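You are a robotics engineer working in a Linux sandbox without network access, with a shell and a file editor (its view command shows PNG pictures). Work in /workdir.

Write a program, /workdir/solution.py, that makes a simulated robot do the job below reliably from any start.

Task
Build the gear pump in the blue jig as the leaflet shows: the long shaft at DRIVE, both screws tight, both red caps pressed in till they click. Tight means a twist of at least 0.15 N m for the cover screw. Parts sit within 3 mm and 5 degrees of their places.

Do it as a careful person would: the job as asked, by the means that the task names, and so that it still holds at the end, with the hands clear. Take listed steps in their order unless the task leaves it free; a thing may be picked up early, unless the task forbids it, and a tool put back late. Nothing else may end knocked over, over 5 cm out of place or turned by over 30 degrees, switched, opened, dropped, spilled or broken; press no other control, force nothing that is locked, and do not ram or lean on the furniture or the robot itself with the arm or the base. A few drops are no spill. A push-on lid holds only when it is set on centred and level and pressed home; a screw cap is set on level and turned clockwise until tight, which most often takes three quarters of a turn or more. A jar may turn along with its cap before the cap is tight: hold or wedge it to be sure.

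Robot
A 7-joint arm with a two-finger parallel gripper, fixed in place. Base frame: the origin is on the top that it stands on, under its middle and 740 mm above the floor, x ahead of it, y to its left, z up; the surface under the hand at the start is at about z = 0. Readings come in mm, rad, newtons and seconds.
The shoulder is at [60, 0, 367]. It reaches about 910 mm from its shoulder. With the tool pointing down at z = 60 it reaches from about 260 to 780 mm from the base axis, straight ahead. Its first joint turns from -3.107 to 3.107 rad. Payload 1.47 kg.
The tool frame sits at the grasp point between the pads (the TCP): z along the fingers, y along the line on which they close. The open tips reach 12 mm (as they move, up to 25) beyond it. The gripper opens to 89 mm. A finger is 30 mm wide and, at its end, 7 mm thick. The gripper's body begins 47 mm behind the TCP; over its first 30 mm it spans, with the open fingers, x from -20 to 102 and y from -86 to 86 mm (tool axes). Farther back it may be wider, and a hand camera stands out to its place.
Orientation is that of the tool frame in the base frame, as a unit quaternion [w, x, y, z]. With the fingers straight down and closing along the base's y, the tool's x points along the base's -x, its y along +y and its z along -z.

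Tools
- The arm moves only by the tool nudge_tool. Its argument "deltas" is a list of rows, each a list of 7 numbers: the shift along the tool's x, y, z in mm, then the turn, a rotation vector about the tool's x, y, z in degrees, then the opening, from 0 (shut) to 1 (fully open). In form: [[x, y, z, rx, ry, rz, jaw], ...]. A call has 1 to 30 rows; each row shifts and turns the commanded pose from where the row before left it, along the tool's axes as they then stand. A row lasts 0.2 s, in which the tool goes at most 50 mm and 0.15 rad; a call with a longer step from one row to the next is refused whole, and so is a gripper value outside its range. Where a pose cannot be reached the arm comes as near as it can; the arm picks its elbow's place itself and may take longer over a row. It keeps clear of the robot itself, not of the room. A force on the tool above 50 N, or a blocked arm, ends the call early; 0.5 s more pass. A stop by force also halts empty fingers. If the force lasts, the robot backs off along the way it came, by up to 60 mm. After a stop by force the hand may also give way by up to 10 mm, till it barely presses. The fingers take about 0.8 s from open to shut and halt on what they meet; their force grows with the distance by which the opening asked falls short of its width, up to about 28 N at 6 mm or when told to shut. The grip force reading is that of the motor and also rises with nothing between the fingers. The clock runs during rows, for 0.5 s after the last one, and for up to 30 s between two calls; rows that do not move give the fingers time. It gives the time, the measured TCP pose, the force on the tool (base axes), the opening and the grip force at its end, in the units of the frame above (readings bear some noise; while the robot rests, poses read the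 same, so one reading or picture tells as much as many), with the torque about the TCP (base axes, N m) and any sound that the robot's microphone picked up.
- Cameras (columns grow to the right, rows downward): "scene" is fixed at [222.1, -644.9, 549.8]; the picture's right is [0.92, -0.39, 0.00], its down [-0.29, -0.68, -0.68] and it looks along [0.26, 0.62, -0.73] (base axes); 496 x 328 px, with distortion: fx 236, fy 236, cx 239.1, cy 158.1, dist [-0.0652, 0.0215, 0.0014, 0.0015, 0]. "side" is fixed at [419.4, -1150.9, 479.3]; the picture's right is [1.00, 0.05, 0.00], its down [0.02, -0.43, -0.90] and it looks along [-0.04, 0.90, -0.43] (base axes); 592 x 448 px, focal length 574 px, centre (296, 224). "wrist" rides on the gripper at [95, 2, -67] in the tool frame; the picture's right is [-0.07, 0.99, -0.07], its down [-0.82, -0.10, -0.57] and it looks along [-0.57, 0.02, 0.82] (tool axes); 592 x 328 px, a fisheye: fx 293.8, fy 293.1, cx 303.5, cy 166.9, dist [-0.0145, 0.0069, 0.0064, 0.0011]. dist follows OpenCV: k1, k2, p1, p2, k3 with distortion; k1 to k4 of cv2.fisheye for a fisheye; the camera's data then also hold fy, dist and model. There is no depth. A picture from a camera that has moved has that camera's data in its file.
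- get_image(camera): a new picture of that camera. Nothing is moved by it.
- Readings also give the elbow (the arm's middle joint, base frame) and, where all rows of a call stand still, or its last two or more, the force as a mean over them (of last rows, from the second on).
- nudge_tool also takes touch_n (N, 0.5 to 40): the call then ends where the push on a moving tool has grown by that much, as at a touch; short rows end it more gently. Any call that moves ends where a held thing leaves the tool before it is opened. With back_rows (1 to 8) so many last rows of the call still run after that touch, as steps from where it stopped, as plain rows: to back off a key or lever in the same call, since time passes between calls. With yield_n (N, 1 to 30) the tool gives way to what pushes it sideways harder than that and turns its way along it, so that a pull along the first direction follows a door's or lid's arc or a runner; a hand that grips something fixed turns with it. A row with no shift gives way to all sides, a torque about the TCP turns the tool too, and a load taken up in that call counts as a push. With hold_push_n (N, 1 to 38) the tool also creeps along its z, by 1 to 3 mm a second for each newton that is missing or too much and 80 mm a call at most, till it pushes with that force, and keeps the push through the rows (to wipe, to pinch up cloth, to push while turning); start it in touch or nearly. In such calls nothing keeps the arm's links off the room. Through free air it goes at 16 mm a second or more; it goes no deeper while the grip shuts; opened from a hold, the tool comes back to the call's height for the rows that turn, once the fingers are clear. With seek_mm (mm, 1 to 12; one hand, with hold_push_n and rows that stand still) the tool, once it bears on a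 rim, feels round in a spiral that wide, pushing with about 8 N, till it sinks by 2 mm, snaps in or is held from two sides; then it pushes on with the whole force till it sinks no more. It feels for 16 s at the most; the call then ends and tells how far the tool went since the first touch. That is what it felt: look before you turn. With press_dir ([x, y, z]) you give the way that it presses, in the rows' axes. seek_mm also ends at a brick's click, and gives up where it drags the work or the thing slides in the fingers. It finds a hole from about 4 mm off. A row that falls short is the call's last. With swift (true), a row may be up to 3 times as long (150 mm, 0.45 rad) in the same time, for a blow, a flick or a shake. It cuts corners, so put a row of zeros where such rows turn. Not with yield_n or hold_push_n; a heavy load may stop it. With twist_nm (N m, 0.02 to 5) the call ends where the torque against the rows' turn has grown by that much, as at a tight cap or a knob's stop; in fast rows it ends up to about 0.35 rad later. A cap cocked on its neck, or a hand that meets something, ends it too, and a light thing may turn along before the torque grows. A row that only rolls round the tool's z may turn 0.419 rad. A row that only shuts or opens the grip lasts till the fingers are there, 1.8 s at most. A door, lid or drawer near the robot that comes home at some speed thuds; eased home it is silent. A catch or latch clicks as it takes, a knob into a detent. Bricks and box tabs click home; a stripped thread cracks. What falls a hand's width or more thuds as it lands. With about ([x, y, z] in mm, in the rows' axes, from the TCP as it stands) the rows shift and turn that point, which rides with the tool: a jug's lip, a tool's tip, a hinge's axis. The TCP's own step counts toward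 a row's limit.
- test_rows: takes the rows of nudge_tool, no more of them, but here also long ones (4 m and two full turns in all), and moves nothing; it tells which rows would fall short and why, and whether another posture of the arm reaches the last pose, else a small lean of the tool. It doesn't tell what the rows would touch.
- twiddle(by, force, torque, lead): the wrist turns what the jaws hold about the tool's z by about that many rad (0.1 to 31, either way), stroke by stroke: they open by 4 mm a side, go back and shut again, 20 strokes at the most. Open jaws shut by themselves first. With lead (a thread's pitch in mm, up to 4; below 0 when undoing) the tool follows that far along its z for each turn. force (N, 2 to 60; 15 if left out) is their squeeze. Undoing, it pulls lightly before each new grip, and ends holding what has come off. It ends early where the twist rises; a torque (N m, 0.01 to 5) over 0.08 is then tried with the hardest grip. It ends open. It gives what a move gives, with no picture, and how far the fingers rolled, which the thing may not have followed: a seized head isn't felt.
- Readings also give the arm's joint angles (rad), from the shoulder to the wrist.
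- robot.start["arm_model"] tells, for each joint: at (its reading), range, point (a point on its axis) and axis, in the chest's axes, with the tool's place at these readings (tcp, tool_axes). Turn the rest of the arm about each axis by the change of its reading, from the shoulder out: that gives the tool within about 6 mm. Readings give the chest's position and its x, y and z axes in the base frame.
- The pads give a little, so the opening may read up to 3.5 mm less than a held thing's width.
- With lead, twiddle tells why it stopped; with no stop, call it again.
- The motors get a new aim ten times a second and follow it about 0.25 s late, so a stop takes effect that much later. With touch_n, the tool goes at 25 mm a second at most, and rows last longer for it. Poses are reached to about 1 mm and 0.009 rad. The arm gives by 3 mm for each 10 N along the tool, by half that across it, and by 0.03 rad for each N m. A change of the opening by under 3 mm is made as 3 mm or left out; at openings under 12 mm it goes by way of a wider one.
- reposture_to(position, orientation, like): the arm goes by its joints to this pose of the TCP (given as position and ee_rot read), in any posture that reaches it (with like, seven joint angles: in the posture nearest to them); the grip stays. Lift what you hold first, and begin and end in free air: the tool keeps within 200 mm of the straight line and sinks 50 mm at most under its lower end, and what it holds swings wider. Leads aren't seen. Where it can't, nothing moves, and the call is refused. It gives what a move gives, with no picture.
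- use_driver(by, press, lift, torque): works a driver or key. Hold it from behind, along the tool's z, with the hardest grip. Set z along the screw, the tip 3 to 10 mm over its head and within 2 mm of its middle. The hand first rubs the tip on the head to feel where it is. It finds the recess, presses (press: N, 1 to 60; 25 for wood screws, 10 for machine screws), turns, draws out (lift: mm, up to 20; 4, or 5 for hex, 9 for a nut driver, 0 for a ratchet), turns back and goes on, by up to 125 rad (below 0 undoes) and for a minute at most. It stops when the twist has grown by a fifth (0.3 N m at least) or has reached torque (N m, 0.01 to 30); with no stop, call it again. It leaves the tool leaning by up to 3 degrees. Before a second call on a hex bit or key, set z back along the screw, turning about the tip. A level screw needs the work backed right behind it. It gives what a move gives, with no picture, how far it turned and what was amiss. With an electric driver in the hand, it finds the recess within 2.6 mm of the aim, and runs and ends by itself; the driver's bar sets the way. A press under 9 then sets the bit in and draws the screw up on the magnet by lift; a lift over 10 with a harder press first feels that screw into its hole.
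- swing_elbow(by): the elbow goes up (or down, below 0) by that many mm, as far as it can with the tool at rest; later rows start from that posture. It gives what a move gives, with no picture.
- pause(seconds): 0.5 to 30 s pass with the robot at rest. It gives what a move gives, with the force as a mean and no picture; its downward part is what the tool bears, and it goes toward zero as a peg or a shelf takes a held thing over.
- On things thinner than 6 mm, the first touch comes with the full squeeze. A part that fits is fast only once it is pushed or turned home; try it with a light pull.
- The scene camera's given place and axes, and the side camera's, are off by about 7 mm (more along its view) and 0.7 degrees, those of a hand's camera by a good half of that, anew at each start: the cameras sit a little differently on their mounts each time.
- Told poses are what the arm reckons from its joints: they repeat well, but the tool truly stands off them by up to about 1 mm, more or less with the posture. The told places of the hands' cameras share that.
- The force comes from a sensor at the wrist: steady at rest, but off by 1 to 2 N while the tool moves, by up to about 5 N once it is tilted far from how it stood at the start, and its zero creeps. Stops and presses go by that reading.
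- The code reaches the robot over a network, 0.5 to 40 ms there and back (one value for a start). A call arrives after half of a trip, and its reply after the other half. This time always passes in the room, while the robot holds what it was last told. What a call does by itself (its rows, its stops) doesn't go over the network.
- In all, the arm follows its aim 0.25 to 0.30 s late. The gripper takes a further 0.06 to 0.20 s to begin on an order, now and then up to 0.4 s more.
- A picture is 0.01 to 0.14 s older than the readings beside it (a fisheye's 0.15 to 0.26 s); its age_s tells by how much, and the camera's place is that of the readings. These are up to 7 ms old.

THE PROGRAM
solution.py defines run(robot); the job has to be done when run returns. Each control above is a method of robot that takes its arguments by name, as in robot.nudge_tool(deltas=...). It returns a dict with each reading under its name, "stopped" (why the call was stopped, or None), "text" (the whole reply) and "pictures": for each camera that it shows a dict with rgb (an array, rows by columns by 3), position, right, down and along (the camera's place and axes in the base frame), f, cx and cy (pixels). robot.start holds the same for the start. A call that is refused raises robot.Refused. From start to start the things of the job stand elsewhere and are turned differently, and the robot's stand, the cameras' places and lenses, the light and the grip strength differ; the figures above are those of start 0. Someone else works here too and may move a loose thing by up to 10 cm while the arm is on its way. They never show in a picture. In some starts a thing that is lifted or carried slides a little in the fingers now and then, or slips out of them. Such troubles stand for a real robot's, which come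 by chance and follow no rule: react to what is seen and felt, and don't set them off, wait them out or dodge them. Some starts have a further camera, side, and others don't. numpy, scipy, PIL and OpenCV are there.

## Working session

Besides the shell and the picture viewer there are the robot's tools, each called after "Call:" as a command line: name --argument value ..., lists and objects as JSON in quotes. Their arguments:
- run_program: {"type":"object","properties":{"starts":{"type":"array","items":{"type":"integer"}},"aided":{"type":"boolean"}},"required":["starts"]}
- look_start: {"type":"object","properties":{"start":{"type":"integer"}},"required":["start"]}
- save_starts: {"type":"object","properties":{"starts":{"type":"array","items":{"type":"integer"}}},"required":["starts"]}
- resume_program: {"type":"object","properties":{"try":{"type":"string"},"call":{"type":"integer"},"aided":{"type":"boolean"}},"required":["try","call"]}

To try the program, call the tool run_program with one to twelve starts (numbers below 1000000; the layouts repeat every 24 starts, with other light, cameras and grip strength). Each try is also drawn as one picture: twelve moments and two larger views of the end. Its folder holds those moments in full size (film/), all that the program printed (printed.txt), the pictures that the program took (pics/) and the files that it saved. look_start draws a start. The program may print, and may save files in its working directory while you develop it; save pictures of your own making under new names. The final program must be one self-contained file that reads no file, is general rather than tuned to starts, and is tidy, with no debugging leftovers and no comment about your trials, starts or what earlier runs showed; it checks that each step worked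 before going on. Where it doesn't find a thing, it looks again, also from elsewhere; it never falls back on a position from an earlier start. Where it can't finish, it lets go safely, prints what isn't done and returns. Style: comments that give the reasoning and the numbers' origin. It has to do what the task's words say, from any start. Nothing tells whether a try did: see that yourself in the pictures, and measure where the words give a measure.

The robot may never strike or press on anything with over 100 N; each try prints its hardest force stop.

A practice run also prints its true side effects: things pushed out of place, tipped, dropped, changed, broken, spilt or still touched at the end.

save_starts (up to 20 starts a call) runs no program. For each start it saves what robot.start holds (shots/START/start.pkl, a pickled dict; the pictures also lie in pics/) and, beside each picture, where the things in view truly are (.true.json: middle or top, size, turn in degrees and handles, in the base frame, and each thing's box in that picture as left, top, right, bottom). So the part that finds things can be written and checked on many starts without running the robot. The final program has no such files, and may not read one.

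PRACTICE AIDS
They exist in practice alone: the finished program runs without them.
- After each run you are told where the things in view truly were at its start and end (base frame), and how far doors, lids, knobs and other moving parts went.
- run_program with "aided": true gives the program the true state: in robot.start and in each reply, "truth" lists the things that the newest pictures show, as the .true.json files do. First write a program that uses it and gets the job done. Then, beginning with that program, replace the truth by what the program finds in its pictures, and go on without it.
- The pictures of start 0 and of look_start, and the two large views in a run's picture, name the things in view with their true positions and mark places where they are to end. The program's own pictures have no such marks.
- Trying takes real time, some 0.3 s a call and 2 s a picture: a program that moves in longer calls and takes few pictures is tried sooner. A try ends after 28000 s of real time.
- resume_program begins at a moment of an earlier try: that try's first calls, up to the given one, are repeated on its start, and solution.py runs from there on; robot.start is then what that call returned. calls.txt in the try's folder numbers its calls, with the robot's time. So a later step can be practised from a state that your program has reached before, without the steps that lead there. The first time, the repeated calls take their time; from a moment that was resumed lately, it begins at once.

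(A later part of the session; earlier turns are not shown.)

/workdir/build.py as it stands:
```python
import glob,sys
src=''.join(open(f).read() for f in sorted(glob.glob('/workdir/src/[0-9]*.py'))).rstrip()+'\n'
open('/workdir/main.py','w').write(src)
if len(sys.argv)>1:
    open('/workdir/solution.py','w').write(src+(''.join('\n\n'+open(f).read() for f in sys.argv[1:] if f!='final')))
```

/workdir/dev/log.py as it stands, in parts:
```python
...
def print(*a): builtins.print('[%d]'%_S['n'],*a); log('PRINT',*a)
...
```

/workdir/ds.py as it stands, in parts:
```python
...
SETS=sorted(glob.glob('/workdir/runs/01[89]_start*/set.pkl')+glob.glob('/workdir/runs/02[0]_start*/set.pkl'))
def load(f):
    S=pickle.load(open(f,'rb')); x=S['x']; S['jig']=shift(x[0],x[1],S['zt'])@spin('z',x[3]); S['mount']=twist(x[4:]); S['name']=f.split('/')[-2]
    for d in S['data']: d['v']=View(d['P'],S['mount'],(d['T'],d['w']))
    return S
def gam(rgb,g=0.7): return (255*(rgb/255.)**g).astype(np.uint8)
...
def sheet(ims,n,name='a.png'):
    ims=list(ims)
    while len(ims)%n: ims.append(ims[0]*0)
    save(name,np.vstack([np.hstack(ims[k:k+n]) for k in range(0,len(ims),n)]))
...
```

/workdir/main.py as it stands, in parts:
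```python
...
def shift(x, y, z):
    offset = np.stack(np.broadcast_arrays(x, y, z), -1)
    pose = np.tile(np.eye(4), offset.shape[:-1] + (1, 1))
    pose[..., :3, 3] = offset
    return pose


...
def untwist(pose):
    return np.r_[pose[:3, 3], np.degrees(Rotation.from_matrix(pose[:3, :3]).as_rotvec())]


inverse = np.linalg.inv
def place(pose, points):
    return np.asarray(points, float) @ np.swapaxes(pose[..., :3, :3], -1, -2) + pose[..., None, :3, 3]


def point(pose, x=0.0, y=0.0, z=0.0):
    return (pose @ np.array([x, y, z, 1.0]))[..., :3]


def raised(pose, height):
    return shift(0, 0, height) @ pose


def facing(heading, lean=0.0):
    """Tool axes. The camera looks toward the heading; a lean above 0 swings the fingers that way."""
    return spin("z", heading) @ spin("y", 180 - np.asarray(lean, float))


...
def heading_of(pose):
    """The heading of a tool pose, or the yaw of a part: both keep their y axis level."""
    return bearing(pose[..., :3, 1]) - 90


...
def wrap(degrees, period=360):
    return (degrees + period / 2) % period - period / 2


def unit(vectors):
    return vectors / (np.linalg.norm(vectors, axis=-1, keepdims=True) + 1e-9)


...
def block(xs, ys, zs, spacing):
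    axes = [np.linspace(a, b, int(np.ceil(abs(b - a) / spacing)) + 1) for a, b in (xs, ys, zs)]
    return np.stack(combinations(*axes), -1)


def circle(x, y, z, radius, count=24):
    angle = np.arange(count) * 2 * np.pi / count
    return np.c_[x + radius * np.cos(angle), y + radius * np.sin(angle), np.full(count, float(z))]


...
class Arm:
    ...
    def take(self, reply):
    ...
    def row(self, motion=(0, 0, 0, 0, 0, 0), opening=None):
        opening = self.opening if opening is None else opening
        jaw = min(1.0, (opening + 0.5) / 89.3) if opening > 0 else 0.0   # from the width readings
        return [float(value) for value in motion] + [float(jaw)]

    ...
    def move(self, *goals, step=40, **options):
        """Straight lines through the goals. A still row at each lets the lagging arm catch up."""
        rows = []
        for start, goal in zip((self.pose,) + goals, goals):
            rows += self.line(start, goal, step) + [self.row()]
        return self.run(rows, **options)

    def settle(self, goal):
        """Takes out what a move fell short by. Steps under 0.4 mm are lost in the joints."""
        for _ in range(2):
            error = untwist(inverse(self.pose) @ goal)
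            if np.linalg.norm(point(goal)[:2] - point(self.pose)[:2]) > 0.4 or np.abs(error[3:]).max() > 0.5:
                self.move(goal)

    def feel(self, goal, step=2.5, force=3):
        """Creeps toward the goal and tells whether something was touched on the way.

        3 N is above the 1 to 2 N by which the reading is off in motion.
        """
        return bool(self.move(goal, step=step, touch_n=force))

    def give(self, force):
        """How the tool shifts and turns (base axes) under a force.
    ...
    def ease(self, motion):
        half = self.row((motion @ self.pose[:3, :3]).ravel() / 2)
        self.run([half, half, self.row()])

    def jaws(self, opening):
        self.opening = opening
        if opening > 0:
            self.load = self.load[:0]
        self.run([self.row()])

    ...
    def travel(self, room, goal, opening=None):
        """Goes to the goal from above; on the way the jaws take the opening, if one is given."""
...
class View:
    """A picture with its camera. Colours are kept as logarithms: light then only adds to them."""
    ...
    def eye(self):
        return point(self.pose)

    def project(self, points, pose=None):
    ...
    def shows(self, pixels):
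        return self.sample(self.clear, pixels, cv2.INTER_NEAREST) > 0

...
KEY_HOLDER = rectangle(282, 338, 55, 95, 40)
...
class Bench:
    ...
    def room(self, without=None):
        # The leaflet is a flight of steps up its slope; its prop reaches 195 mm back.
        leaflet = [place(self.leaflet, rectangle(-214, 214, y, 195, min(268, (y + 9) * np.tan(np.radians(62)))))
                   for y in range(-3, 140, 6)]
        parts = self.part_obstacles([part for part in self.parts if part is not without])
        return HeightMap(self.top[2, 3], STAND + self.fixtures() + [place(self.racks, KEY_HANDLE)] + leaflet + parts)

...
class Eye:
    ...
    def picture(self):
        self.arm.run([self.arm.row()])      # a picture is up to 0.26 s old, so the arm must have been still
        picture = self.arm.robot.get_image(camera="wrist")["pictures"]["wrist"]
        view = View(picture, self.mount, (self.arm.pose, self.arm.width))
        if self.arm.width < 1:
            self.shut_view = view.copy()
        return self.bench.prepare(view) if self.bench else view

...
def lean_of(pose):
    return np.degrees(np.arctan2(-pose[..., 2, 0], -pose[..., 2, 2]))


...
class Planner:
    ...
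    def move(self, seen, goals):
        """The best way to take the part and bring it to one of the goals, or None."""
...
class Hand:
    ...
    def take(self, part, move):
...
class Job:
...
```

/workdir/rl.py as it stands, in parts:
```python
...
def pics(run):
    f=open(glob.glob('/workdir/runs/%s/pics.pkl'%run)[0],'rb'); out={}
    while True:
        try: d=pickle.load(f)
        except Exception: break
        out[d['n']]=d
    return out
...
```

```bash
cd /workdir && sed -E 's/  +/ /g' runs/017_start0/printed.txt | head -12 | cut -c1-140; sed -E 's/  +/ /g' runs/017_start0/printed.txt | tail -4 | cut -c1-140; cat > t8.py <<'E'
from rl import *
ims=[]
for f in SETS:
    S=load(f); k=[t for t in S['truth'] if 'key' in t['name']]
    if k: k=k[0]; print(S['name'],point(inverse(S['jig']),*k['centre']),{a:b for a,b in k.items() if a in('size','turn','turned','yaw')},round(heading_of(S['jig']),1))
    c=point(S['jig'],310,75,75)
    for d in S['data']:
        v=d['v']
        if v.shows(v.project(c+circle(0,0,0,45,6))).all():
            ims.append((np.linalg.norm(v.eye-c)*(1+unit(v.eye-c)[2]),v,c))
print(k)
ims.sort(key=lambda t:t[0]); out=[]
for _,v,c in ims[:8]:
    p=v.project(c); k=300/(170*294/np.linalg.norm(v.eye-c))
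    out.append(cv2.warpAffine(gam(v.picture['rgb']),np.array([[k,0,150-k*p[0]],[0,k,150-k*p[1]]]),(300,300),flags=cv2.INTER_CUBIC))
sheet(out,4)
E
python3 t8.py; python3 -c "
import cv2,numpy as np,glob
print(glob.glob('runs/017_start0/*.png'))
cv2.imwrite('v/b.png',np.hstack([cv2.resize(cv2.imread('runs/017_start0/key_%s.png'%n),(592,328)) for n in ('held','above')]))"
```

```text
key grip J [308.04 75.49 113.3 ] F [0.07 0.07 0.8 ] T [0.06, 0.0, -0.02] w 18.0 28.1 t 581.4 
[-16.05 1.05 118.22] [-0.15 0.01 0.99]
lifted J [307.9 75.77 223.7 ] F [-0.06 -0.36 -0.4 ] T [0.04, -0.04, -0.02] w 18.0 27.9 t 585.0 
[-0. -0. -1.]
 tip [ 32.47 -16.59 63.8 ] [-0.02 0.24 -0.06]
key down J [ 32.26 -17.69 183.1 ] F [-0.43 0.13 1.2 ] T [0.01, 0.05, -0.02] w 18.0 27.9 t 590.4 stopped in row 4: TOUCH
 tip [ 32.5 -16.65 63.8 ] [ 0.09 0.26 -0.05]
turn J [ 32.12 -17.41 183.1 ] F [-0.5 0.06 4. ] T [0.03, 0.04, -0.03] w 18.0 28.0 t 591.9 
 tip [ 33.74 -15.77 63.82] [-0.04 -0.4 -9.75]
turn J [ 32.32 -16.91 183.3 ] F [0.07 0.07 4. ] T [0.09, 0.0, -0.02] w 18.0 27.8 t 593.4 
 tip [ 33.42 -15.76 64.01] [ 0.08 -0.04 -19.63]
turn J [ 32.04 -16.92 183.3 ] F [-0.56 -0.15 4.9 ] T [0.04, -0.01, -0.02] w 18.0 27.9 t 594.9 
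 tip [ 32.05 -16.88 58.9 ] [ 0.42 0.52 -63.77]
out J [ 31.56 -17.85 189.8 ] F [-0. 0.14 -0.3 ] T [0.01, 0.02, -0.03] w 18.0 27.9 t 660.8 
key home J [308.17 76.34 162.7 ] F [-0.15 0.42 1.1 ] T [0.03, 0.09, -0.03] w 18.0 27.8 t 668.5 stopped in row 5: TOUCH
[ 0.7 0.5 49.4]
018_start13 [309.26  76.79  51.77] {'size': [72.0, 18.0, 116.0], 'yaw': -45.0} -44.9
018_start4 [310.73  73.04  51.87] {'size': [72.0, 18.0, 116.0], 'yaw': -49.0} -48.4
019_start1 [309.96  72.18  51.17] {'size': [72.0, 18.0, 116.0], 'yaw': 0.0} 0.3
019_start18 [309.38  74.78  51.77] {'size': [72.0, 18.0, 116.0], 'yaw': -48.0} -48.3
019_start2 [310.72  73.35  51.97] {'size': [72.0, 18.0, 116.0], 'yaw': -43.0} -42.4
019_start27 [308.91  76.88  51.47] {'size': [72.0, 18.0, 116.0], 'yaw': 178.0} -182.3
019_start6 [310.31  74.89  51.57] {'size': [72.0, 18.0, 116.0], 'yaw': -44.0} -43.8
019_start9 [309.65  74.34  51.97] {'size': [72.0, 18.0, 116.0], 'yaw': -40.0} -39.7
020_start16 [309.81  72.26  51.37] {'size': [72.0, 18.0, 116.0], 'yaw': -40.0} -39.2
020_start26 [309.41  74.46  51.87] {'size': [72.0, 18.0, 116.0], 'yaw': -43.0} -42.6
020_start37 [310.34  74.46  51.97] {'size': [72.0, 18.0, 116.0], 'yaw': -45.0} -44.5
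020_start51 [309.04  78.21  51.87] {'size': [72.0, 18.0, 116.0], 'yaw': 178.0} -182.4
{'name': 'yellow hex key', 'centre': [246.0, 135.0, 53.0], 'size': [72.0, 18.0, 116.0], 'yaw': 178.0, 'tilt': 0, 'foot_top_z': [-5.0, 111.0], 'handles': [[246.0, 135.0, 101.0]]}
['runs/017_start0/key_out0.png', 'runs/017_start0/key_held.png', 'runs/017_start0/key_above.png', 'runs/017_start0/key_back.png', 'runs/017_start0/key_out1.png', 'runs/017_start0/key_out2.png', 'runs/017_start0/film.png']
```

View /workdir/v/a.png

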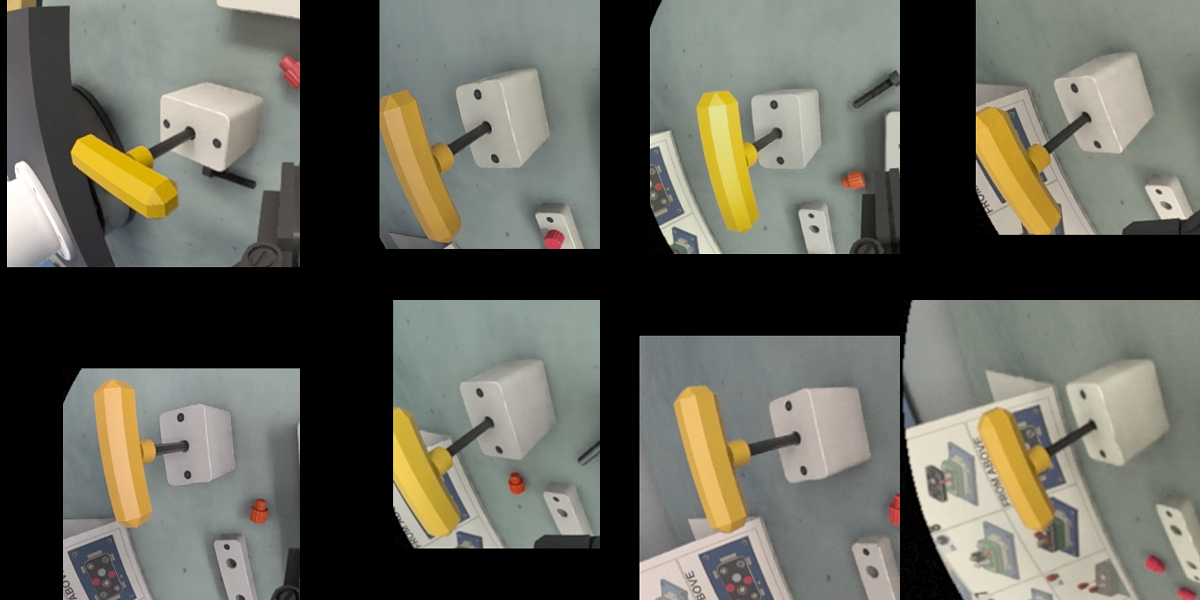

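View /workdir/v/b.png

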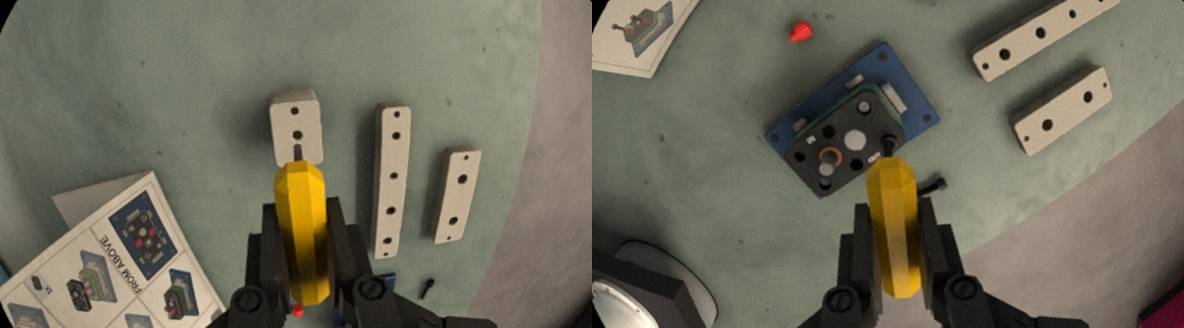

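```bash
cd /workdir && cat > dev/xb.py <<'E'
import pickle
np.set_printoptions(precision=2, suppress=True, linewidth=200)
class RS:
    def __init__(s,r):
        s.r=r; s.start=pickle.load(open('/workdir/runs/022_start0/start.pkl','rb')); s.Refused=r.Refused
    def __getattr__(s,n):
        def c(**k):
            o=getattr(s.r,n)(**k)
            if n!='get_image': s.o=o
            return o
        return c
def setup(robot):
    global r,job,a,B
    r=RS(robot); job=Job(r); a=job.arm; a.take(robot.start); a.opening=a.width if robot.start['finger_force']<10 else 0
    d=pickle.load(open('/workdir/v/b0.pkl','rb')); b=d['bench']; B=job.eye.bench=Bench(b['jig'],b['leaflet']); B.racks=b['racks']; job.eye.mount=d['mount']
    for p,(n,s,seat) in zip(B.parts,b['parts']): p.seat=seat
def rep(t,tip=(0,0,0)): print(t,point(inverse(B.jig)@a.pose,*tip),'h %.1f l %.1f'%(wrap(heading_of(a.pose)-heading_of(B.jig)),lean_of(a.pose)),'F',a.force,'T',a.torque,'w %.1f t %.0f'%(a.width,r.o['time']),a.stopped[:45],r.o['text'].split('stops so far')[-1].split('\n')[1:] if 'stops so far' in r.o['text'] else r.o['text'].split('chest axes')[-1].split('\n')[1:])
def pic(n):
    v=job.eye.picture(); pickle.dump(dict(P=v.picture,T=a.pose,w=a.width,mount=job.eye.mount),open(n+'.pkl','wb')); return v
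E
python3 - <<'E'
from rl import *
d=pics('022*')[734]; pickle.dump(dict(bench=d['bench'],mount=d['mount']),open('v/b0.pkl','wb')); print(untwist(inverse(d['bench']['jig'])@d['bench']['racks']))
E
cat > dev/x2.py <<'E'
def run(robot):
    setup(robot); a.move(raised(a.pose,100))
    grip=shift(0,0,107)@facing(180,-7)@shift(0,0,-14); key=B.racks@shift(310,75,-6); tip=point(inverse(grip))
    a.travel(B.room(),raised(key@grip,40),40); a.settle(raised(key@grip,40)); pic('pre'); a.feel(key@grip,5); a.jaws(0); rep('grip',tip); pic('grip')
    a.move(raised(a.pose,60),step=12); pic('held'); a.load=np.array([tip]); a.move(raised(a.pose,50))
    goal=B.pump@shift(33,-16,67)@grip
    a.move(raised(goal,40),goal); a.settle(goal); rep('over',tip); pic('over')
    a.take(r.use_driver(by=12,press=10,lift=5,torque=0.4)); rep('driver',tip); pic('after'); print(a.posture)
E
python3 build.py dev/xb.py dev/x2.py
```

```text
[-0.26 -0.09 -0.    0.    0.   -0.24]
```

Call:
resume_program --try "014_start0" --call 303

```text
start 0: the program crashed; ended at 442 s after 1 calls; force stops 0; side effects: none; picture: runs/025_start0/film.png
truly, at the start (base frame, mm): pump end plate middle [342.0, -153.0, 9.0], turned 149.0 degrees; pump housing middle [196.0, -393.0, 9.0], turned -89.0 degrees; drive gear middle [283.0, -495.0, 34.0], turned 156.0 degrees; idler gear middle [419.0, -570.0, 27.0], turned -46.0 degrees; pump cover middle [159.0, -193.0, 9.0], turned -30.0 degrees; bearing bush middle [317.0, -226.0, 7.0], turned 28.0 degrees; pump dowel middle [435.0, -456.0, 25.0], turned -46.0 degrees; bearing bush middle [330.0, -565.0, 7.0], turned -9.0 degrees; pump dowel middle [466.0, -488.0, 25.0], turned -46.0 degrees; cover screw middle [445.0, -400.0, 5.0],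 turned -140.0 degrees; cover screw middle [480.0, -621.0, 5.0], turned 113.0 degrees; port cap middle [425.0, -273.0, 8.0], turned 129.0 degrees; port cap middle [525.0, -420.0, 18.0], turned -46.0 degrees; leaflet middle [598.0, -152.0, 132.0], turned -40.0 degrees; yellow hex key middle [608.0, -500.0, 62.0], turned -46.0 degrees
truly, at the end (base frame, mm): pump end plate middle [340.0, -328.0, 19.0], turned 134.0 degrees; pump housing middle [340.0, -328.0, 37.0], turned -46.0 degrees; drive gear middle [331.0, -319.0, 50.0], turned 156.0 degrees; pump cover middle [340.0, -327.0, 55.0], turned -46.0 degrees; pump dowel middle [306.0, -315.0, 35.0], turned -46.0 degrees; pump dowel middle [374.0, -341.0, 36.0], turned -48.0 degrees; cover screw middle [351.0, -363.0, 47.0], turned -123.0 degrees; cover screw middle [480.0, -621.0, 5.0], turned 113.0 degrees; port cap middle [425.0, -273.0, 8.0], turned 129.0 degrees; port cap middle [525.0, -420.0, 18.0], turned -46.0 degrees; yellow hex key middle [608.0, -500.0, 62.0], turned -46.0 degrees; leaflet middle [598.0, -152.0, 132.0], turned -40.0 degrees
Traceback (most recent call last):
  File "solution.py", line 2014, in run
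    a.travel(B.room(),raised(key@grip,40),40); a.settle(raised(key@grip,40)); pic('pre'); a.feel(key@grip,5); a.jaws(0); rep('grip',tip); pic('grip')
    ~~~~~~~~^^^^^^^^^^^^^^^^^^^^^^^^^^^^^^^^^
  File "solution.py", line 620, in travel
    raise NoWay("the arm cannot reach the pose")
<run_path>.NoWay: the arm cannot reach the pose
```

```bash
cd /workdir && sed -i 's/facing(180,-7)/facing(180,-9)/' dev/x2.py && python3 build.py dev/xb.py dev/x2.py
```

```text
(no output)
```

Call:
resume_program --try "014_start0" --call 303

```text
start 0: the program ran to its end; ended at 528 s after 22 calls; force stops 0; side effects: op key is still touched; picture: runs/026_start0/film.png
truly, at the start (base frame, mm): pump end plate middle [342.0, -153.0, 9.0], turned 149.0 degrees; pump housing middle [196.0, -393.0, 9.0], turned -89.0 degrees; drive gear middle [283.0, -495.0, 34.0], turned 156.0 degrees; idler gear middle [419.0, -570.0, 27.0], turned -46.0 degrees; pump cover middle [159.0, -193.0, 9.0], turned -30.0 degrees; bearing bush middle [317.0, -226.0, 7.0], turned 28.0 degrees; pump dowel middle [435.0, -456.0, 25.0], turned -46.0 degrees; bearing bush middle [330.0, -565.0, 7.0], turned -9.0 degrees; pump dowel middle [466.0, -488.0, 25.0], turned -46.0 degrees; cover screw middle [445.0, -400.0, 5.0], turned -140.0 degrees; cover screw middle [480.0, -621.0, 5.0], turned 113.0 degrees; port cap middle [425.0, -273.0, 8.0], turned 129.0 degrees; port cap middle [525.0, -420.0, 18.0], turned -46.0 degrees; leaflet middle [598.0, -152.0, 132.0], turned -40.0 degrees; yellow hex key middle [608.0, -500.0, 62.0], turned -46.0 degrees
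truly, at the end (base frame, mm): pump end plate middle [340.0, -328.0, 19.0], turned 134.0 degrees; pump housing middle [340.0, -328.0, 37.0], turned -46.0 degrees; drive gear middle [331.0, -319.0, 50.0], turned 157.0 degrees; pump cover middle [340.0, -328.0, 55.0], turned -46.0 degrees; pump dowel middle [306.0, -315.0, 35.0], turned -46.0 degrees; cover screw middle [351.0, -363.0, 47.0], turned -163.0 degrees; cover screw middle [480.0, -621.0, 5.0], turned 113.0 degrees; port cap middle [425.0, -273.0, 8.0], turned 129.0 degrees; port cap middle [525.0, -420.0, 18.0], turned -46.0 degrees; yellow hex key middle [343.0, -355.0, 132.0], turned 172.0 degrees; leaflet middle [598.0, -152.0, 132.0], turned -40.0 degrees
grip [310.05  72.96  -5.75] h 179.7 l -8.9 F [ 0.1 -0.5  0.5] T [ 0.07  0.05 -0.02] w 18.0 t 453  []
over [ 33.13 -14.86  67.66] h 179.9 l -9.1 F [ 0.3 -0.1 -0.3] T [ 0.04  0.06 -0.04] w 18.0 t 461  []
driver [ 31.29 -16.79  65.47] h 37.7 l -0.9 F [ 0.1  0.  -0.1] T [ 0.03  0.01 -0.03] w 18.0 t 527  ['turned: 0.192']
[-0.48  0.09 -0.38  2.38 -0.1   0.62  2.5 ]
```

```bash
cd /workdir && cat > t8.py <<'E'
from rl import *
d=pickle.load(open('v/b0.pkl','rb')); b=d['bench']
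grip=shift(0,0,107)@facing(180,-9)@shift(0,0,-14); key=b['racks']@shift(310,75,-6)
pts=np.vstack([circle(0,0,0,3.2,8),block((-36,36),(-9,9),(107,107),18),block((-32,32),(-3.7,3.7),(116,116),8)])
out=[]
for n in ('pre','grip','held','over'):
    d=pickle.load(open('runs/026_start0/%s.pkl'%n,'rb')); v=View(d['P'],d['mount']); K=key if n=='pre' else d['T']@inverse(grip)
    k=3; im=cv2.resize(gam(v.picture['rgb']),None,fx=k,fy=k,interpolation=cv2.INTER_CUBIC)
    for P,c in ((place(K,pts),(0,255,255)),(np.vstack([place(key,circle(0,0,46,4.5,10)),place(b['racks'],KEY_HOLDER),place(b['pump'],circle(33,-16,61,6.5,12))]),(255,0,255))):
        for p in (v.project(P)+.5)*k-.5: cv2.circle(im,tuple(np.round(p*16).astype(int).tolist()),12,c,-1,cv2.LINE_AA,4)
    out.append(im[60*k:,250*k:350*k])
sheet(out,4)
E
python3 t8.py
```

```text
(no output)
```

View /workdir/v/a.png

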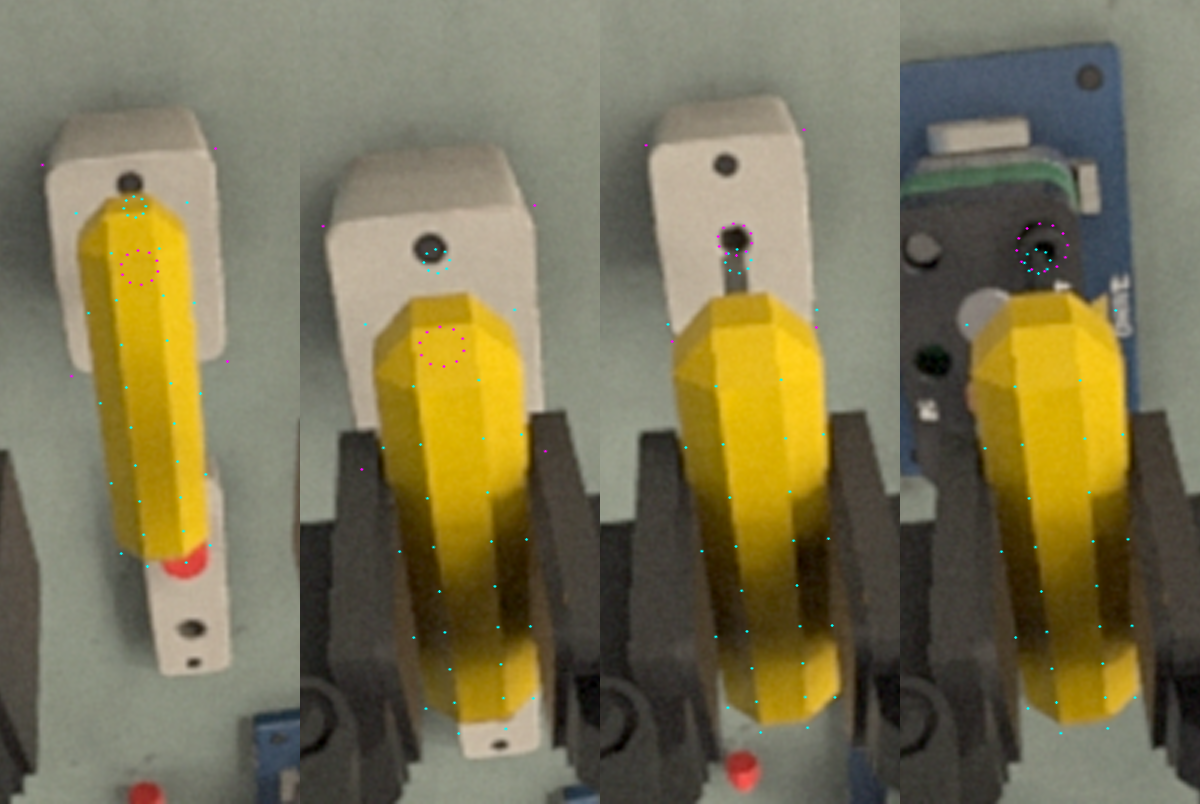

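```bash
cd /workdir && cat > dev/x2.py <<'E'
def run(robot):
    setup(robot); a.move(raised(a.pose,100))
    grip=shift(0,0,107)@facing(180,-9)@shift(0,0,-14); key=B.racks@shift(310,75,-6); tip=point(inverse(grip))
    a.travel(B.room(),raised(key@grip,40),40); a.settle(raised(key@grip,40)); a.feel(key@grip,5); a.jaws(0); rep('grip',tip)
    a.move(raised(a.pose,60),step=12); a.load=np.array([tip]); a.move(raised(a.pose,50)); pic('held')
    seat=B.jig@shift(33,-16,61)
    a.move(raised(seat@grip,45),raised(seat@grip,4)); a.settle(raised(seat@grip,4)); pic('over')
    ax=inverse(grip)[:3,2]*-1; best=None
    for dx,dy in [(0,0),(-1.5,0),(1.5,0),(0,-1.5),(0,1.5),(-3,0),(3,0),(0,5)]:
        g=seat@shift(dx,dy,0)@grip; a.move(raised(a.pose,3),raised(g,4)); a.settle(raised(g,4)); a.feel(raised(g,-7),2); rep('touch %.1f %.1f'%(dx,dy),tip)
        if dy==5: break
        a.ease(-a.give([0,0,6])); rep('   press',tip)
        a.run([a.row((0,0,0,*ax*7))]*10,about=tip.tolist(),twist_nm=.2); rep('   turn',tip)
        a.move(raised(a.pose,8),step=5)
E
python3 build.py dev/xb.py dev/x2.py
```

```text
(no output)
```

Call:
resume_program --try "014_start0" --call 303

```text
start 0: the program ran to its end; ended at 537 s after 63 calls; force stops 0; side effects: op key is still touched; picture: runs/027_start0/film.png
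truly, at the start (base frame, mm): pump end plate middle [342.0, -153.0, 9.0], turned 149.0 degrees; pump housing middle [196.0, -393.0, 9.0], turned -89.0 degrees; drive gear middle [283.0, -495.0, 34.0], turned 156.0 degrees; idler gear middle [419.0, -570.0, 27.0], turned -46.0 degrees; pump cover middle [159.0, -193.0, 9.0], turned -30.0 degrees; bearing bush middle [317.0, -226.0, 7.0], turned 28.0 degrees; pump dowel middle [435.0, -456.0, 25.0], turned -46.0 degrees; bearing bush middle [330.0, -565.0, 7.0], turned -9.0 degrees; pump dowel middle [466.0, -488.0, 25.0], turned -46.0 degrees; cover screw middle [445.0, -400.0, 5.0], turned -140.0 degrees; cover screw middle [480.0, -621.0, 5.0], turned 113.0 degrees; port cap middle [425.0, -273.0, 8.0], turned 129.0 degrees; port cap middle [525.0, -420.0, 18.0], turned -46.0 degrees; leaflet middle [598.0, -152.0, 132.0], turned -40.0 degrees; yellow hex key middle [608.0, -500.0, 62.0], turned -46.0 degrees
truly, at the end (base frame, mm): pump end plate middle [340.0, -328.0, 19.0], turned 133.0 degrees; pump housing middle [340.0, -328.0, 37.0], turned -46.0 degrees; drive gear middle [331.0, -318.0, 50.0], turned 156.0 degrees; pump cover middle [340.0, -327.0, 55.0], turned -47.0 degrees; pump dowel middle [374.0, -340.0, 36.0], turned -48.0 degrees; cover screw middle [351.0, -363.0, 46.0], turned 53.0 degrees; cover screw middle [480.0, -621.0, 5.0], turned 113.0 degrees; port cap middle [425.0, -273.0, 8.0], turned 129.0 degrees; port cap middle [525.0, -420.0, 18.0], turned -46.0 degrees; yellow hex key middle [355.0, -359.0, 128.0], turned -46.0 degrees; leaflet middle [598.0, -152.0, 132.0], turned -40.0 degrees
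] T [-0.09  0.02 -0.04] w 18.0 t 486  []
   turn [ 32.69 -14.8   61.75] h 110.3 l -8.8 F [-0.7  1.2  7.2] T [ 0.12  0.08 -0.03] w 18.0 t 488  []
touch 0.0 -1.5 [ 32.45 -17.45  60.66] h -179.9 l -9.1 F [0.5 0.2 0.3] T [ 0.1   0.05 -0.03] w 18.0 t 495 stopped in row 4: the force on the tool chang ["stopped in row 4: the force on the tool changed by as much as was asked; the commanded pose now lies on the row's line, as far along as the tool got"]
   press [ 32.11 -17.22  60.15] h -179.9 l -8.8 F [0.5 0.8 5.5] T [ 0.18  0.01 -0.04] w 18.0 t 496  []
   turn [ 31.64 -16.41  57.36] h 110.2 l -9.2 F [ 3.  -0.8 -0.1] T [-0.08 -0.31 -0.02] w 18.0 t 499  []
touch 0.0 1.5 [ 33.37 -14.73  61.45] h 179.7 l -8.9 F [ 0.1 -0.1  0.5] T [ 0.06  0.02 -0.03] w 18.0 t 506 stopped in row 4: the force on the tool chang ["stopped in row 4: the force on the tool changed by as much as was asked; the commanded pose now lies on the row's line, as far along as the tool got"]
   press [ 33.34 -14.89  61.37] h 179.7 l -9.2 F [ 0.6 -0.5  5.7] T [-0.02  0.01 -0.04] w 18.0 t 507  []
   turn [ 31.58 -14.88  61.46] h 110.1 l -9.0 F [-1.2  1.   7.5] T [ 0.04  0.19 -0.03] w 18.0 t 510  []
touch -3.0 0.0 [ 30.21 -16.23  61.35] h -179.8 l -8.8 F [0.3 0.  0.8] T [ 0.04  0.07 -0.04] w 18.0 t 517 stopped in row 4: the force on the tool chang ["stopped in row 4: the force on the tool changed by as much as was asked; the commanded pose now lies on the row's line, as far along as the tool got"]
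   press [ 29.9  -16.56  61.46] h -179.8 l -9.0 F [0.5 0.1 7.7] T [ 0.07  0.11 -0.04] w 18.0 t 518  []
   turn [ 29.49 -15.54  61.25] h 110.4 l -8.7 F [ 0.  -0.3  7.4] T [ 0.02  0.14 -0.04] w 18.0 t 521  []
touch 3.0 0.0 [ 36.26 -16.24  61.36] h -179.9 l -9.1 F [-0.3  0.1  0.7] T [ 0.02  0.02 -0.03] w 18.0 t 526 stopped in row 5: the force on the tool chang ["stopped in row 5: the force on the tool changed by as much as was asked; the commanded pose now lies on the row's line, as far along as the tool got"]
   press [ 35.89 -16.11  61.35] h -179.9 l -8.8 F [0.3 0.  7.2] T [ 0.01  0.03 -0.04] w 18.0 t 527  []
   turn [ 34.81 -15.64  61.35] h 110.0 l -8.7 F [-0.5  0.2  9. ] T [ 0.18  0.12 -0.03] w 18.0 t 530  []
touch 0.0 5.0 [ 32.26 -11.02  66.06] h -179.9 l -9.1 F [ 0.  -0.5  0.9] T [-0.02 -0.05 -0.02] w 18.0 t 537 stopped in row 2: the force on the tool chang ["stopped in row 2: the force on the tool changed by as much as was asked; the commanded pose now lies on the row's line, as far along as the tool got"]
```

```bash
cd /workdir && ls -la . src dev runs && wc -l src/* && cat runs/027_start0/printed.txt | head -80
```

```text
.:
total 344
drwxr-xr-x 10 agent agent   4096 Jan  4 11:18 .
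drwxr-xr-x 22 root  root    4096 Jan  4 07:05 ..
drwxr-xr-x  2 agent agent   4096 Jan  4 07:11 __pycache__
-rw-r--r--  1 agent agent   3200 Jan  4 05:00 ba0.py
-rw-r--r--  1 agent agent   2564 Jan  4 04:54 base0.py
-rw-r--r--  1 agent agent    288 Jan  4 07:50 build.py
drwxr-xr-x  2 agent agent   4096 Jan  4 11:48 dev
-rw-r--r--  1 agent agent   1572 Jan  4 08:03 ds.py
-rw-r--r--  1 agent agent    313 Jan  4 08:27 ed.py
-rwxr-xr-x  1 agent agent    207 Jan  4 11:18 ev
-rw-r--r--  1 agent agent   9181 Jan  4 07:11 exp0.py
-rw-r--r--  1 agent agent   1223 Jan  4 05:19 fitc.py
-rw-r--r--  1 agent agent   2162 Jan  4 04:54 kin0.py
-rwxr-xr-x  1 agent agent    193 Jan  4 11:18 lg
-rw-r--r--  1 agent agent 101733 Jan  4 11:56 main.py
-rw-r--r--  1 agent agent    591 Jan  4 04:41 mont.py
-rw-r--r--  1 agent agent    280 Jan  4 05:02 mount0.npy
drwxr-xr-x  2 agent agent   4096 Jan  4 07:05 pics
-rw-r--r--  1 agent agent   1992 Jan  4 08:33 rl.py
drwxr-xr-x 35 agent agent   4096 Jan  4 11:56 runs
drwxr-xr-x 36 agent agent   4096 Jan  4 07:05 shots
-rw-r--r--  1 agent agent 103999 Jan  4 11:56 solution.py
drwxr-xr-x  2 agent agent   4096 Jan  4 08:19 src
drwxr-xr-x  3 agent agent   4096 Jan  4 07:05 start0
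-rw-r--r--  1 agent agent    492 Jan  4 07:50 t1.py
-rw-r--r--  1 agent agent   1224 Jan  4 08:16 t2.py
-rw-r--r--  1 agent agent   1981 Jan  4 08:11 t3.py
-rw-r--r--  1 agent agent   1111 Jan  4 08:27 t4.py
-rw-r--r--  1 agent agent    604 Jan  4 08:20 t5.py
-rw-r--r--  1 agent agent   1637 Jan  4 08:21 t6.py
-rw-r--r--  1 agent agent   1010 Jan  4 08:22 t7.py
-rw-r--r--  1 agent agent    877 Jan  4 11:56 t8.py
-rw-r--r--  1 agent agent   2604 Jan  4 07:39 tools.py
-rw-r--r--  1 agent agent    775 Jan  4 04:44 tr.py
drwxr-xr-x  2 agent agent   4096 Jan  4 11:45 v

dev:
total 32
drwxr-xr-x  2 agent agent 4096 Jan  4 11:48 .
drwxr-xr-x 10 agent agent 4096 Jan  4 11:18 ..
-rw-r--r--  1 agent agent 3974 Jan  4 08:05 collect.py
-rw-r--r--  1 agent agent 4276 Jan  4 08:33 log.py
-rw-r--r--  1 agent agent 1503 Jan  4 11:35 x1.py
-rw-r--r--  1 agent agent 1013 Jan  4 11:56 x2.py
-rw-r--r--  1 agent agent 1249 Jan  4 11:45 xb.py

runs:
total 140
drwxr-xr-x 35 agent agent 4096 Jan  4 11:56 .
drwxr-xr-x 10 agent agent 4096 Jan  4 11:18 ..
drwxr-xr-x  2 agent agent 4096 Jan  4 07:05 003_start0
drwxr-xr-x  2 agent agent 4096 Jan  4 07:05 004_start0
drwxr-xr-x  2 agent agent 4096 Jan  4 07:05 006_start0
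drwxr-xr-x  2 agent agent 4096 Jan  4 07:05 007_start0
drwxr-xr-x  2 agent agent 4096 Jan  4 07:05 008_start0
drwxr-xr-x  2 agent agent 4096 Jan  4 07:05 009_start0
drwxr-xr-x  2 agent agent 4096 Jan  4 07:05 010_start0
drwxr-xr-x  2 agent agent 4096 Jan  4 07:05 011_start0
drwxr-xr-x  2 agent agent 4096 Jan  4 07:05 012_start0
drwxr-xr-x  2 agent agent 4096 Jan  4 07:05 013_start0
drwxr-xr-x  4 agent agent 4096 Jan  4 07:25 014_start0
drwxr-xr-x  4 agent agent 4096 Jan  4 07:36 015_start0
drwxr-xr-x  4 agent agent 4096 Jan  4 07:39 016_start0
drwxr-xr-x  4 agent agent 4096 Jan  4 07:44 017_start0
drwxr-xr-x  4 agent agent 4096 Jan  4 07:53 018_start13
drwxr-xr-x  4 agent agent 4096 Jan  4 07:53 018_start4
drwxr-xr-x  4 agent agent 4096 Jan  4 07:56 019_start1
drwxr-xr-x  4 agent agent 4096 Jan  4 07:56 019_start18
drwxr-xr-x  4 agent agent 4096 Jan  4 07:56 019_start2
drwxr-xr-x  4 agent agent 4096 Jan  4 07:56 019_start27
drwxr-xr-x  4 agent agent 4096 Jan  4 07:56 019_start6
drwxr-xr-x  4 agent agent 4096 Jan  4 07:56 019_start9
drwxr-xr-x  4 agent agent 4096 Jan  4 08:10 020_start16
drwxr-xr-x  4 agent agent 4096 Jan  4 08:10 020_start26
drwxr-xr-x  4 agent agent 4096 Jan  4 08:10 020_start37
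drwxr-xr-x  4 agent agent 4096 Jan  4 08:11 020_start51
drwxr-xr-x  4 agent agent 4096 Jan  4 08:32 021_start0
drwxr-xr-x  4 agent agent 4096 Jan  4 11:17 022_start0
drwxr-xr-x  3 agent agent 4096 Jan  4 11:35 023_start0
drwxr-xr-x  3 agent agent 4096 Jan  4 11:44 024_start0
drwxr-xr-x  3 agent agent 4096 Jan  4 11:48 025_start0
drwxr-xr-x  4 agent agent 4096 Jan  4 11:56 026_start0
drwxr-xr-x  4 agent agent 4096 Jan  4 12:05 027_start0

src:
total 136
drwxr-xr-x  2 agent agent  4096 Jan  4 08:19 .
drwxr-xr-x 10 agent agent  4096 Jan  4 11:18 ..
-rw-r--r--  1 agent agent  4634 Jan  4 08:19 01_geometry.py
-rw-r--r--  1 agent agent  8695 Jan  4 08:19 02_parts.py
-rw-r--r--  1 agent agent 16613 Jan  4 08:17 03_robot.py
-rw-r--r--  1 agent agent 12389 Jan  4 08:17 04_camera.py
-rw-r--r--  1 agent agent  9353 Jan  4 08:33 05_search.py
-rw-r--r--  1 agent agent  8371 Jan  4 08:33 06_bench.py
-rw-r--r--  1 agent agent 12415 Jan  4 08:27 07_looking.py
-rw-r--r--  1 agent agent 11537 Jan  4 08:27 08_grips.py
-rw-r--r--  1 agent agent 17726 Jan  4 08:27 09_job.py
   145 src/01_geometry.py
   164 src/02_parts.py
   337 src/03_robot.py
   240 src/04_camera.py
   165 src/05_search.py
   155 src/06_bench.py
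   221 src/07_looking.py
   196 src/08_grips.py
   364 src/09_job.py
  1987 total
grip [310.26  74.56  -5.35] h 179.8 l -8.9 F [ 0.3  0.3 -0.1] T [-0.03  0.05 -0.04] w 18.0 t 452  []
touch 0.0 0.0 [ 33.17 -15.91  60.66] h 180.0 l -9.1 F [ 0.4 -0.3  0.6] T [ 0.01  0.05 -0.03] w 18.0 t 464 stopped in row 5: the force on the tool chang ["stopped in row 5: the force on the tool changed by as much as was asked; the commanded pose now lies on the row's line, as far along as the tool got"]
   press [ 33.13 -16.18  60.66] h -179.9 l -9.0 F [ 0.7 -0.2  6.2] T [ 0.03 -0.04 -0.02] w 18.0 t 465  []
   turn [ 32.55 -16.65  57.06] h 110.2 l -9.2 F [ 1.1 -2.9 -0.6] T [-0.37 -0.06 -0.02] w 18.0 t 468  []
touch -1.5 0.0 [ 32.27 -16.63  60.15] h -179.8 l -9.0 F [ 0.1 -0.3 -0.2] T [ 0.    0.04 -0.03] w 18.0 t 474 stopped in row 5: the force on the tool chang ["stopped in row 5: the force on the tool changed by as much as was asked; the commanded pose now lies on the row's line, as far along as the tool got"]
   press [ 32.23 -16.66  57.67] h -179.9 l -9.2 F [-0.1 -2.7  0.8] T [-0.21  0.04 -0.04] w 18.0 t 475  []
   turn [ 31.77 -16.15  56.76] h 110.1 l -9.2 F [ 0.9 -2.8  1.9] T [-0.34 -0.05 -0.01] w 18.0 t 477  []
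touch 1.5 0.0 [ 34.67 -16.11  61.66] h 180.0 l -9.1 F [0.4 0.2 0.9] T [-0.01  0.06 -0.04] w 18.0 t 484 stopped in row 4: the force on the tool chang ["stopped in row 4: the force on the tool changed by as much as was asked; the commanded pose now lies on the row's line, as far along as the tool got"]
   press [ 34.18 -16.1   61.65] h 180.0 l -8.9 F [0.1 0.4 6. ] T [-0.09  0.02 -0.04] w 18.0 t 486  []
   turn [ 32.69 -14.8   61.75] h 110.3 l -8.8 F [-0.7  1.2  7.2] T [ 0.12  0.08 -0.03] w 18.0 t 488  []
touch 0.0 -1.5 [ 32.45 -17.45  60.66] h -179.9 l -9.1 F [0.5 0.2 0.3] T [ 0.1   0.05 -0.03] w 18.0 t 495 stopped in row 4: the force on the tool chang ["stopped in row 4: the force on the tool changed by as much as was asked; the commanded pose now lies on the row's line, as far along as the tool got"]
   press [ 32.11 -17.22  60.15] h -179.9 l -8.8 F [0.5 0.8 5.5] T [ 0.18  0.01 -0.04] w 18.0 t 496  []
   turn [ 31.64 -16.41  57.36] h 110.2 l -9.2 F [ 3.  -0.8 -0.1] T [-0.08 -0.31 -0.02] w 18.0 t 499  []
touch 0.0 1.5 [ 33.37 -14.73  61.45] h 179.7 l -8.9 F [ 0.1 -0.1  0.5] T [ 0.06  0.02 -0.03] w 18.0 t 506 stopped in row 4: the force on the tool chang ["stopped in row 4: the force on the tool changed by as much as was asked; the commanded pose now lies on the row's line, as far along as the tool got"]
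   press [ 33.34 -14.89  61.37] h 179.7 l -9.2 F [ 0.6 -0.5  5.7] T [-0.02  0.01 -0.04] w 18.0 t 507  []
   turn [ 31.58 -14.88  61.46] h 110.1 l -9.0 F [-1.2  1.   7.5] T [ 0.04  0.19 -0.03] w 18.0 t 510  []
touch -3.0 0.0 [ 30.21 -16.23  61.35] h -179.8 l -8.8 F [0.3 0.  0.8] T [ 0.04  0.07 -0.04] w 18.0 t 517 stopped in row 4: the force on the tool chang ["stopped in row 4: the force on the tool changed by as much as was asked; the commanded pose now lies on the row's line, as far along as the tool got"]
   press [ 29.9  -16.56  61.46] h -179.8 l -9.0 F [0.5 0.1 7.7] T [ 0.07  0.11 -0.04] w 18.0 t 518  []
   turn [ 29.49 -15.54  61.25] h 110.4 l -8.7 F [ 0.  -0.3  7.4] T [ 0.02  0.14 -0.04] w 18.0 t 521  []
touch 3.0 0.0 [ 36.26 -16.24  61.36] h -179.9 l -9.1 F [-0.3  0.1  0.7] T [ 0.02  0.02 -0.03] w 18.0 t 526 stopped in row 5: the force on the tool chang ["stopped in row 5: the force on the tool changed by as much as was asked; the commanded pose now lies on the row's line, as far along as the tool got"]
   press [ 35.89 -16.11  61.35] h -179.9 l -8.8 F [0.3 0.  7.2] T [ 0.01  0.03 -0.04] w 18.0 t 527  []
   turn [ 34.81 -15.64  61.35] h 110.0 l -8.7 F [-0.5  0.2  9. ] T [ 0.18  0.12 -0.03] w 18.0 t 530  []
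touch 0.0 5.0 [ 32.26 -11.02  66.06] h -179.9 l -9.1 F [ 0.  -0.5  0.9] T [-0.02 -0.05 -0.02] w 18.0 t 537 stopped in row 2: the force on the tool chang ["stopped in row 2: the force on the tool changed by as much as was asked; the commanded pose now lies on the row's line, as far along as the tool got"]
```

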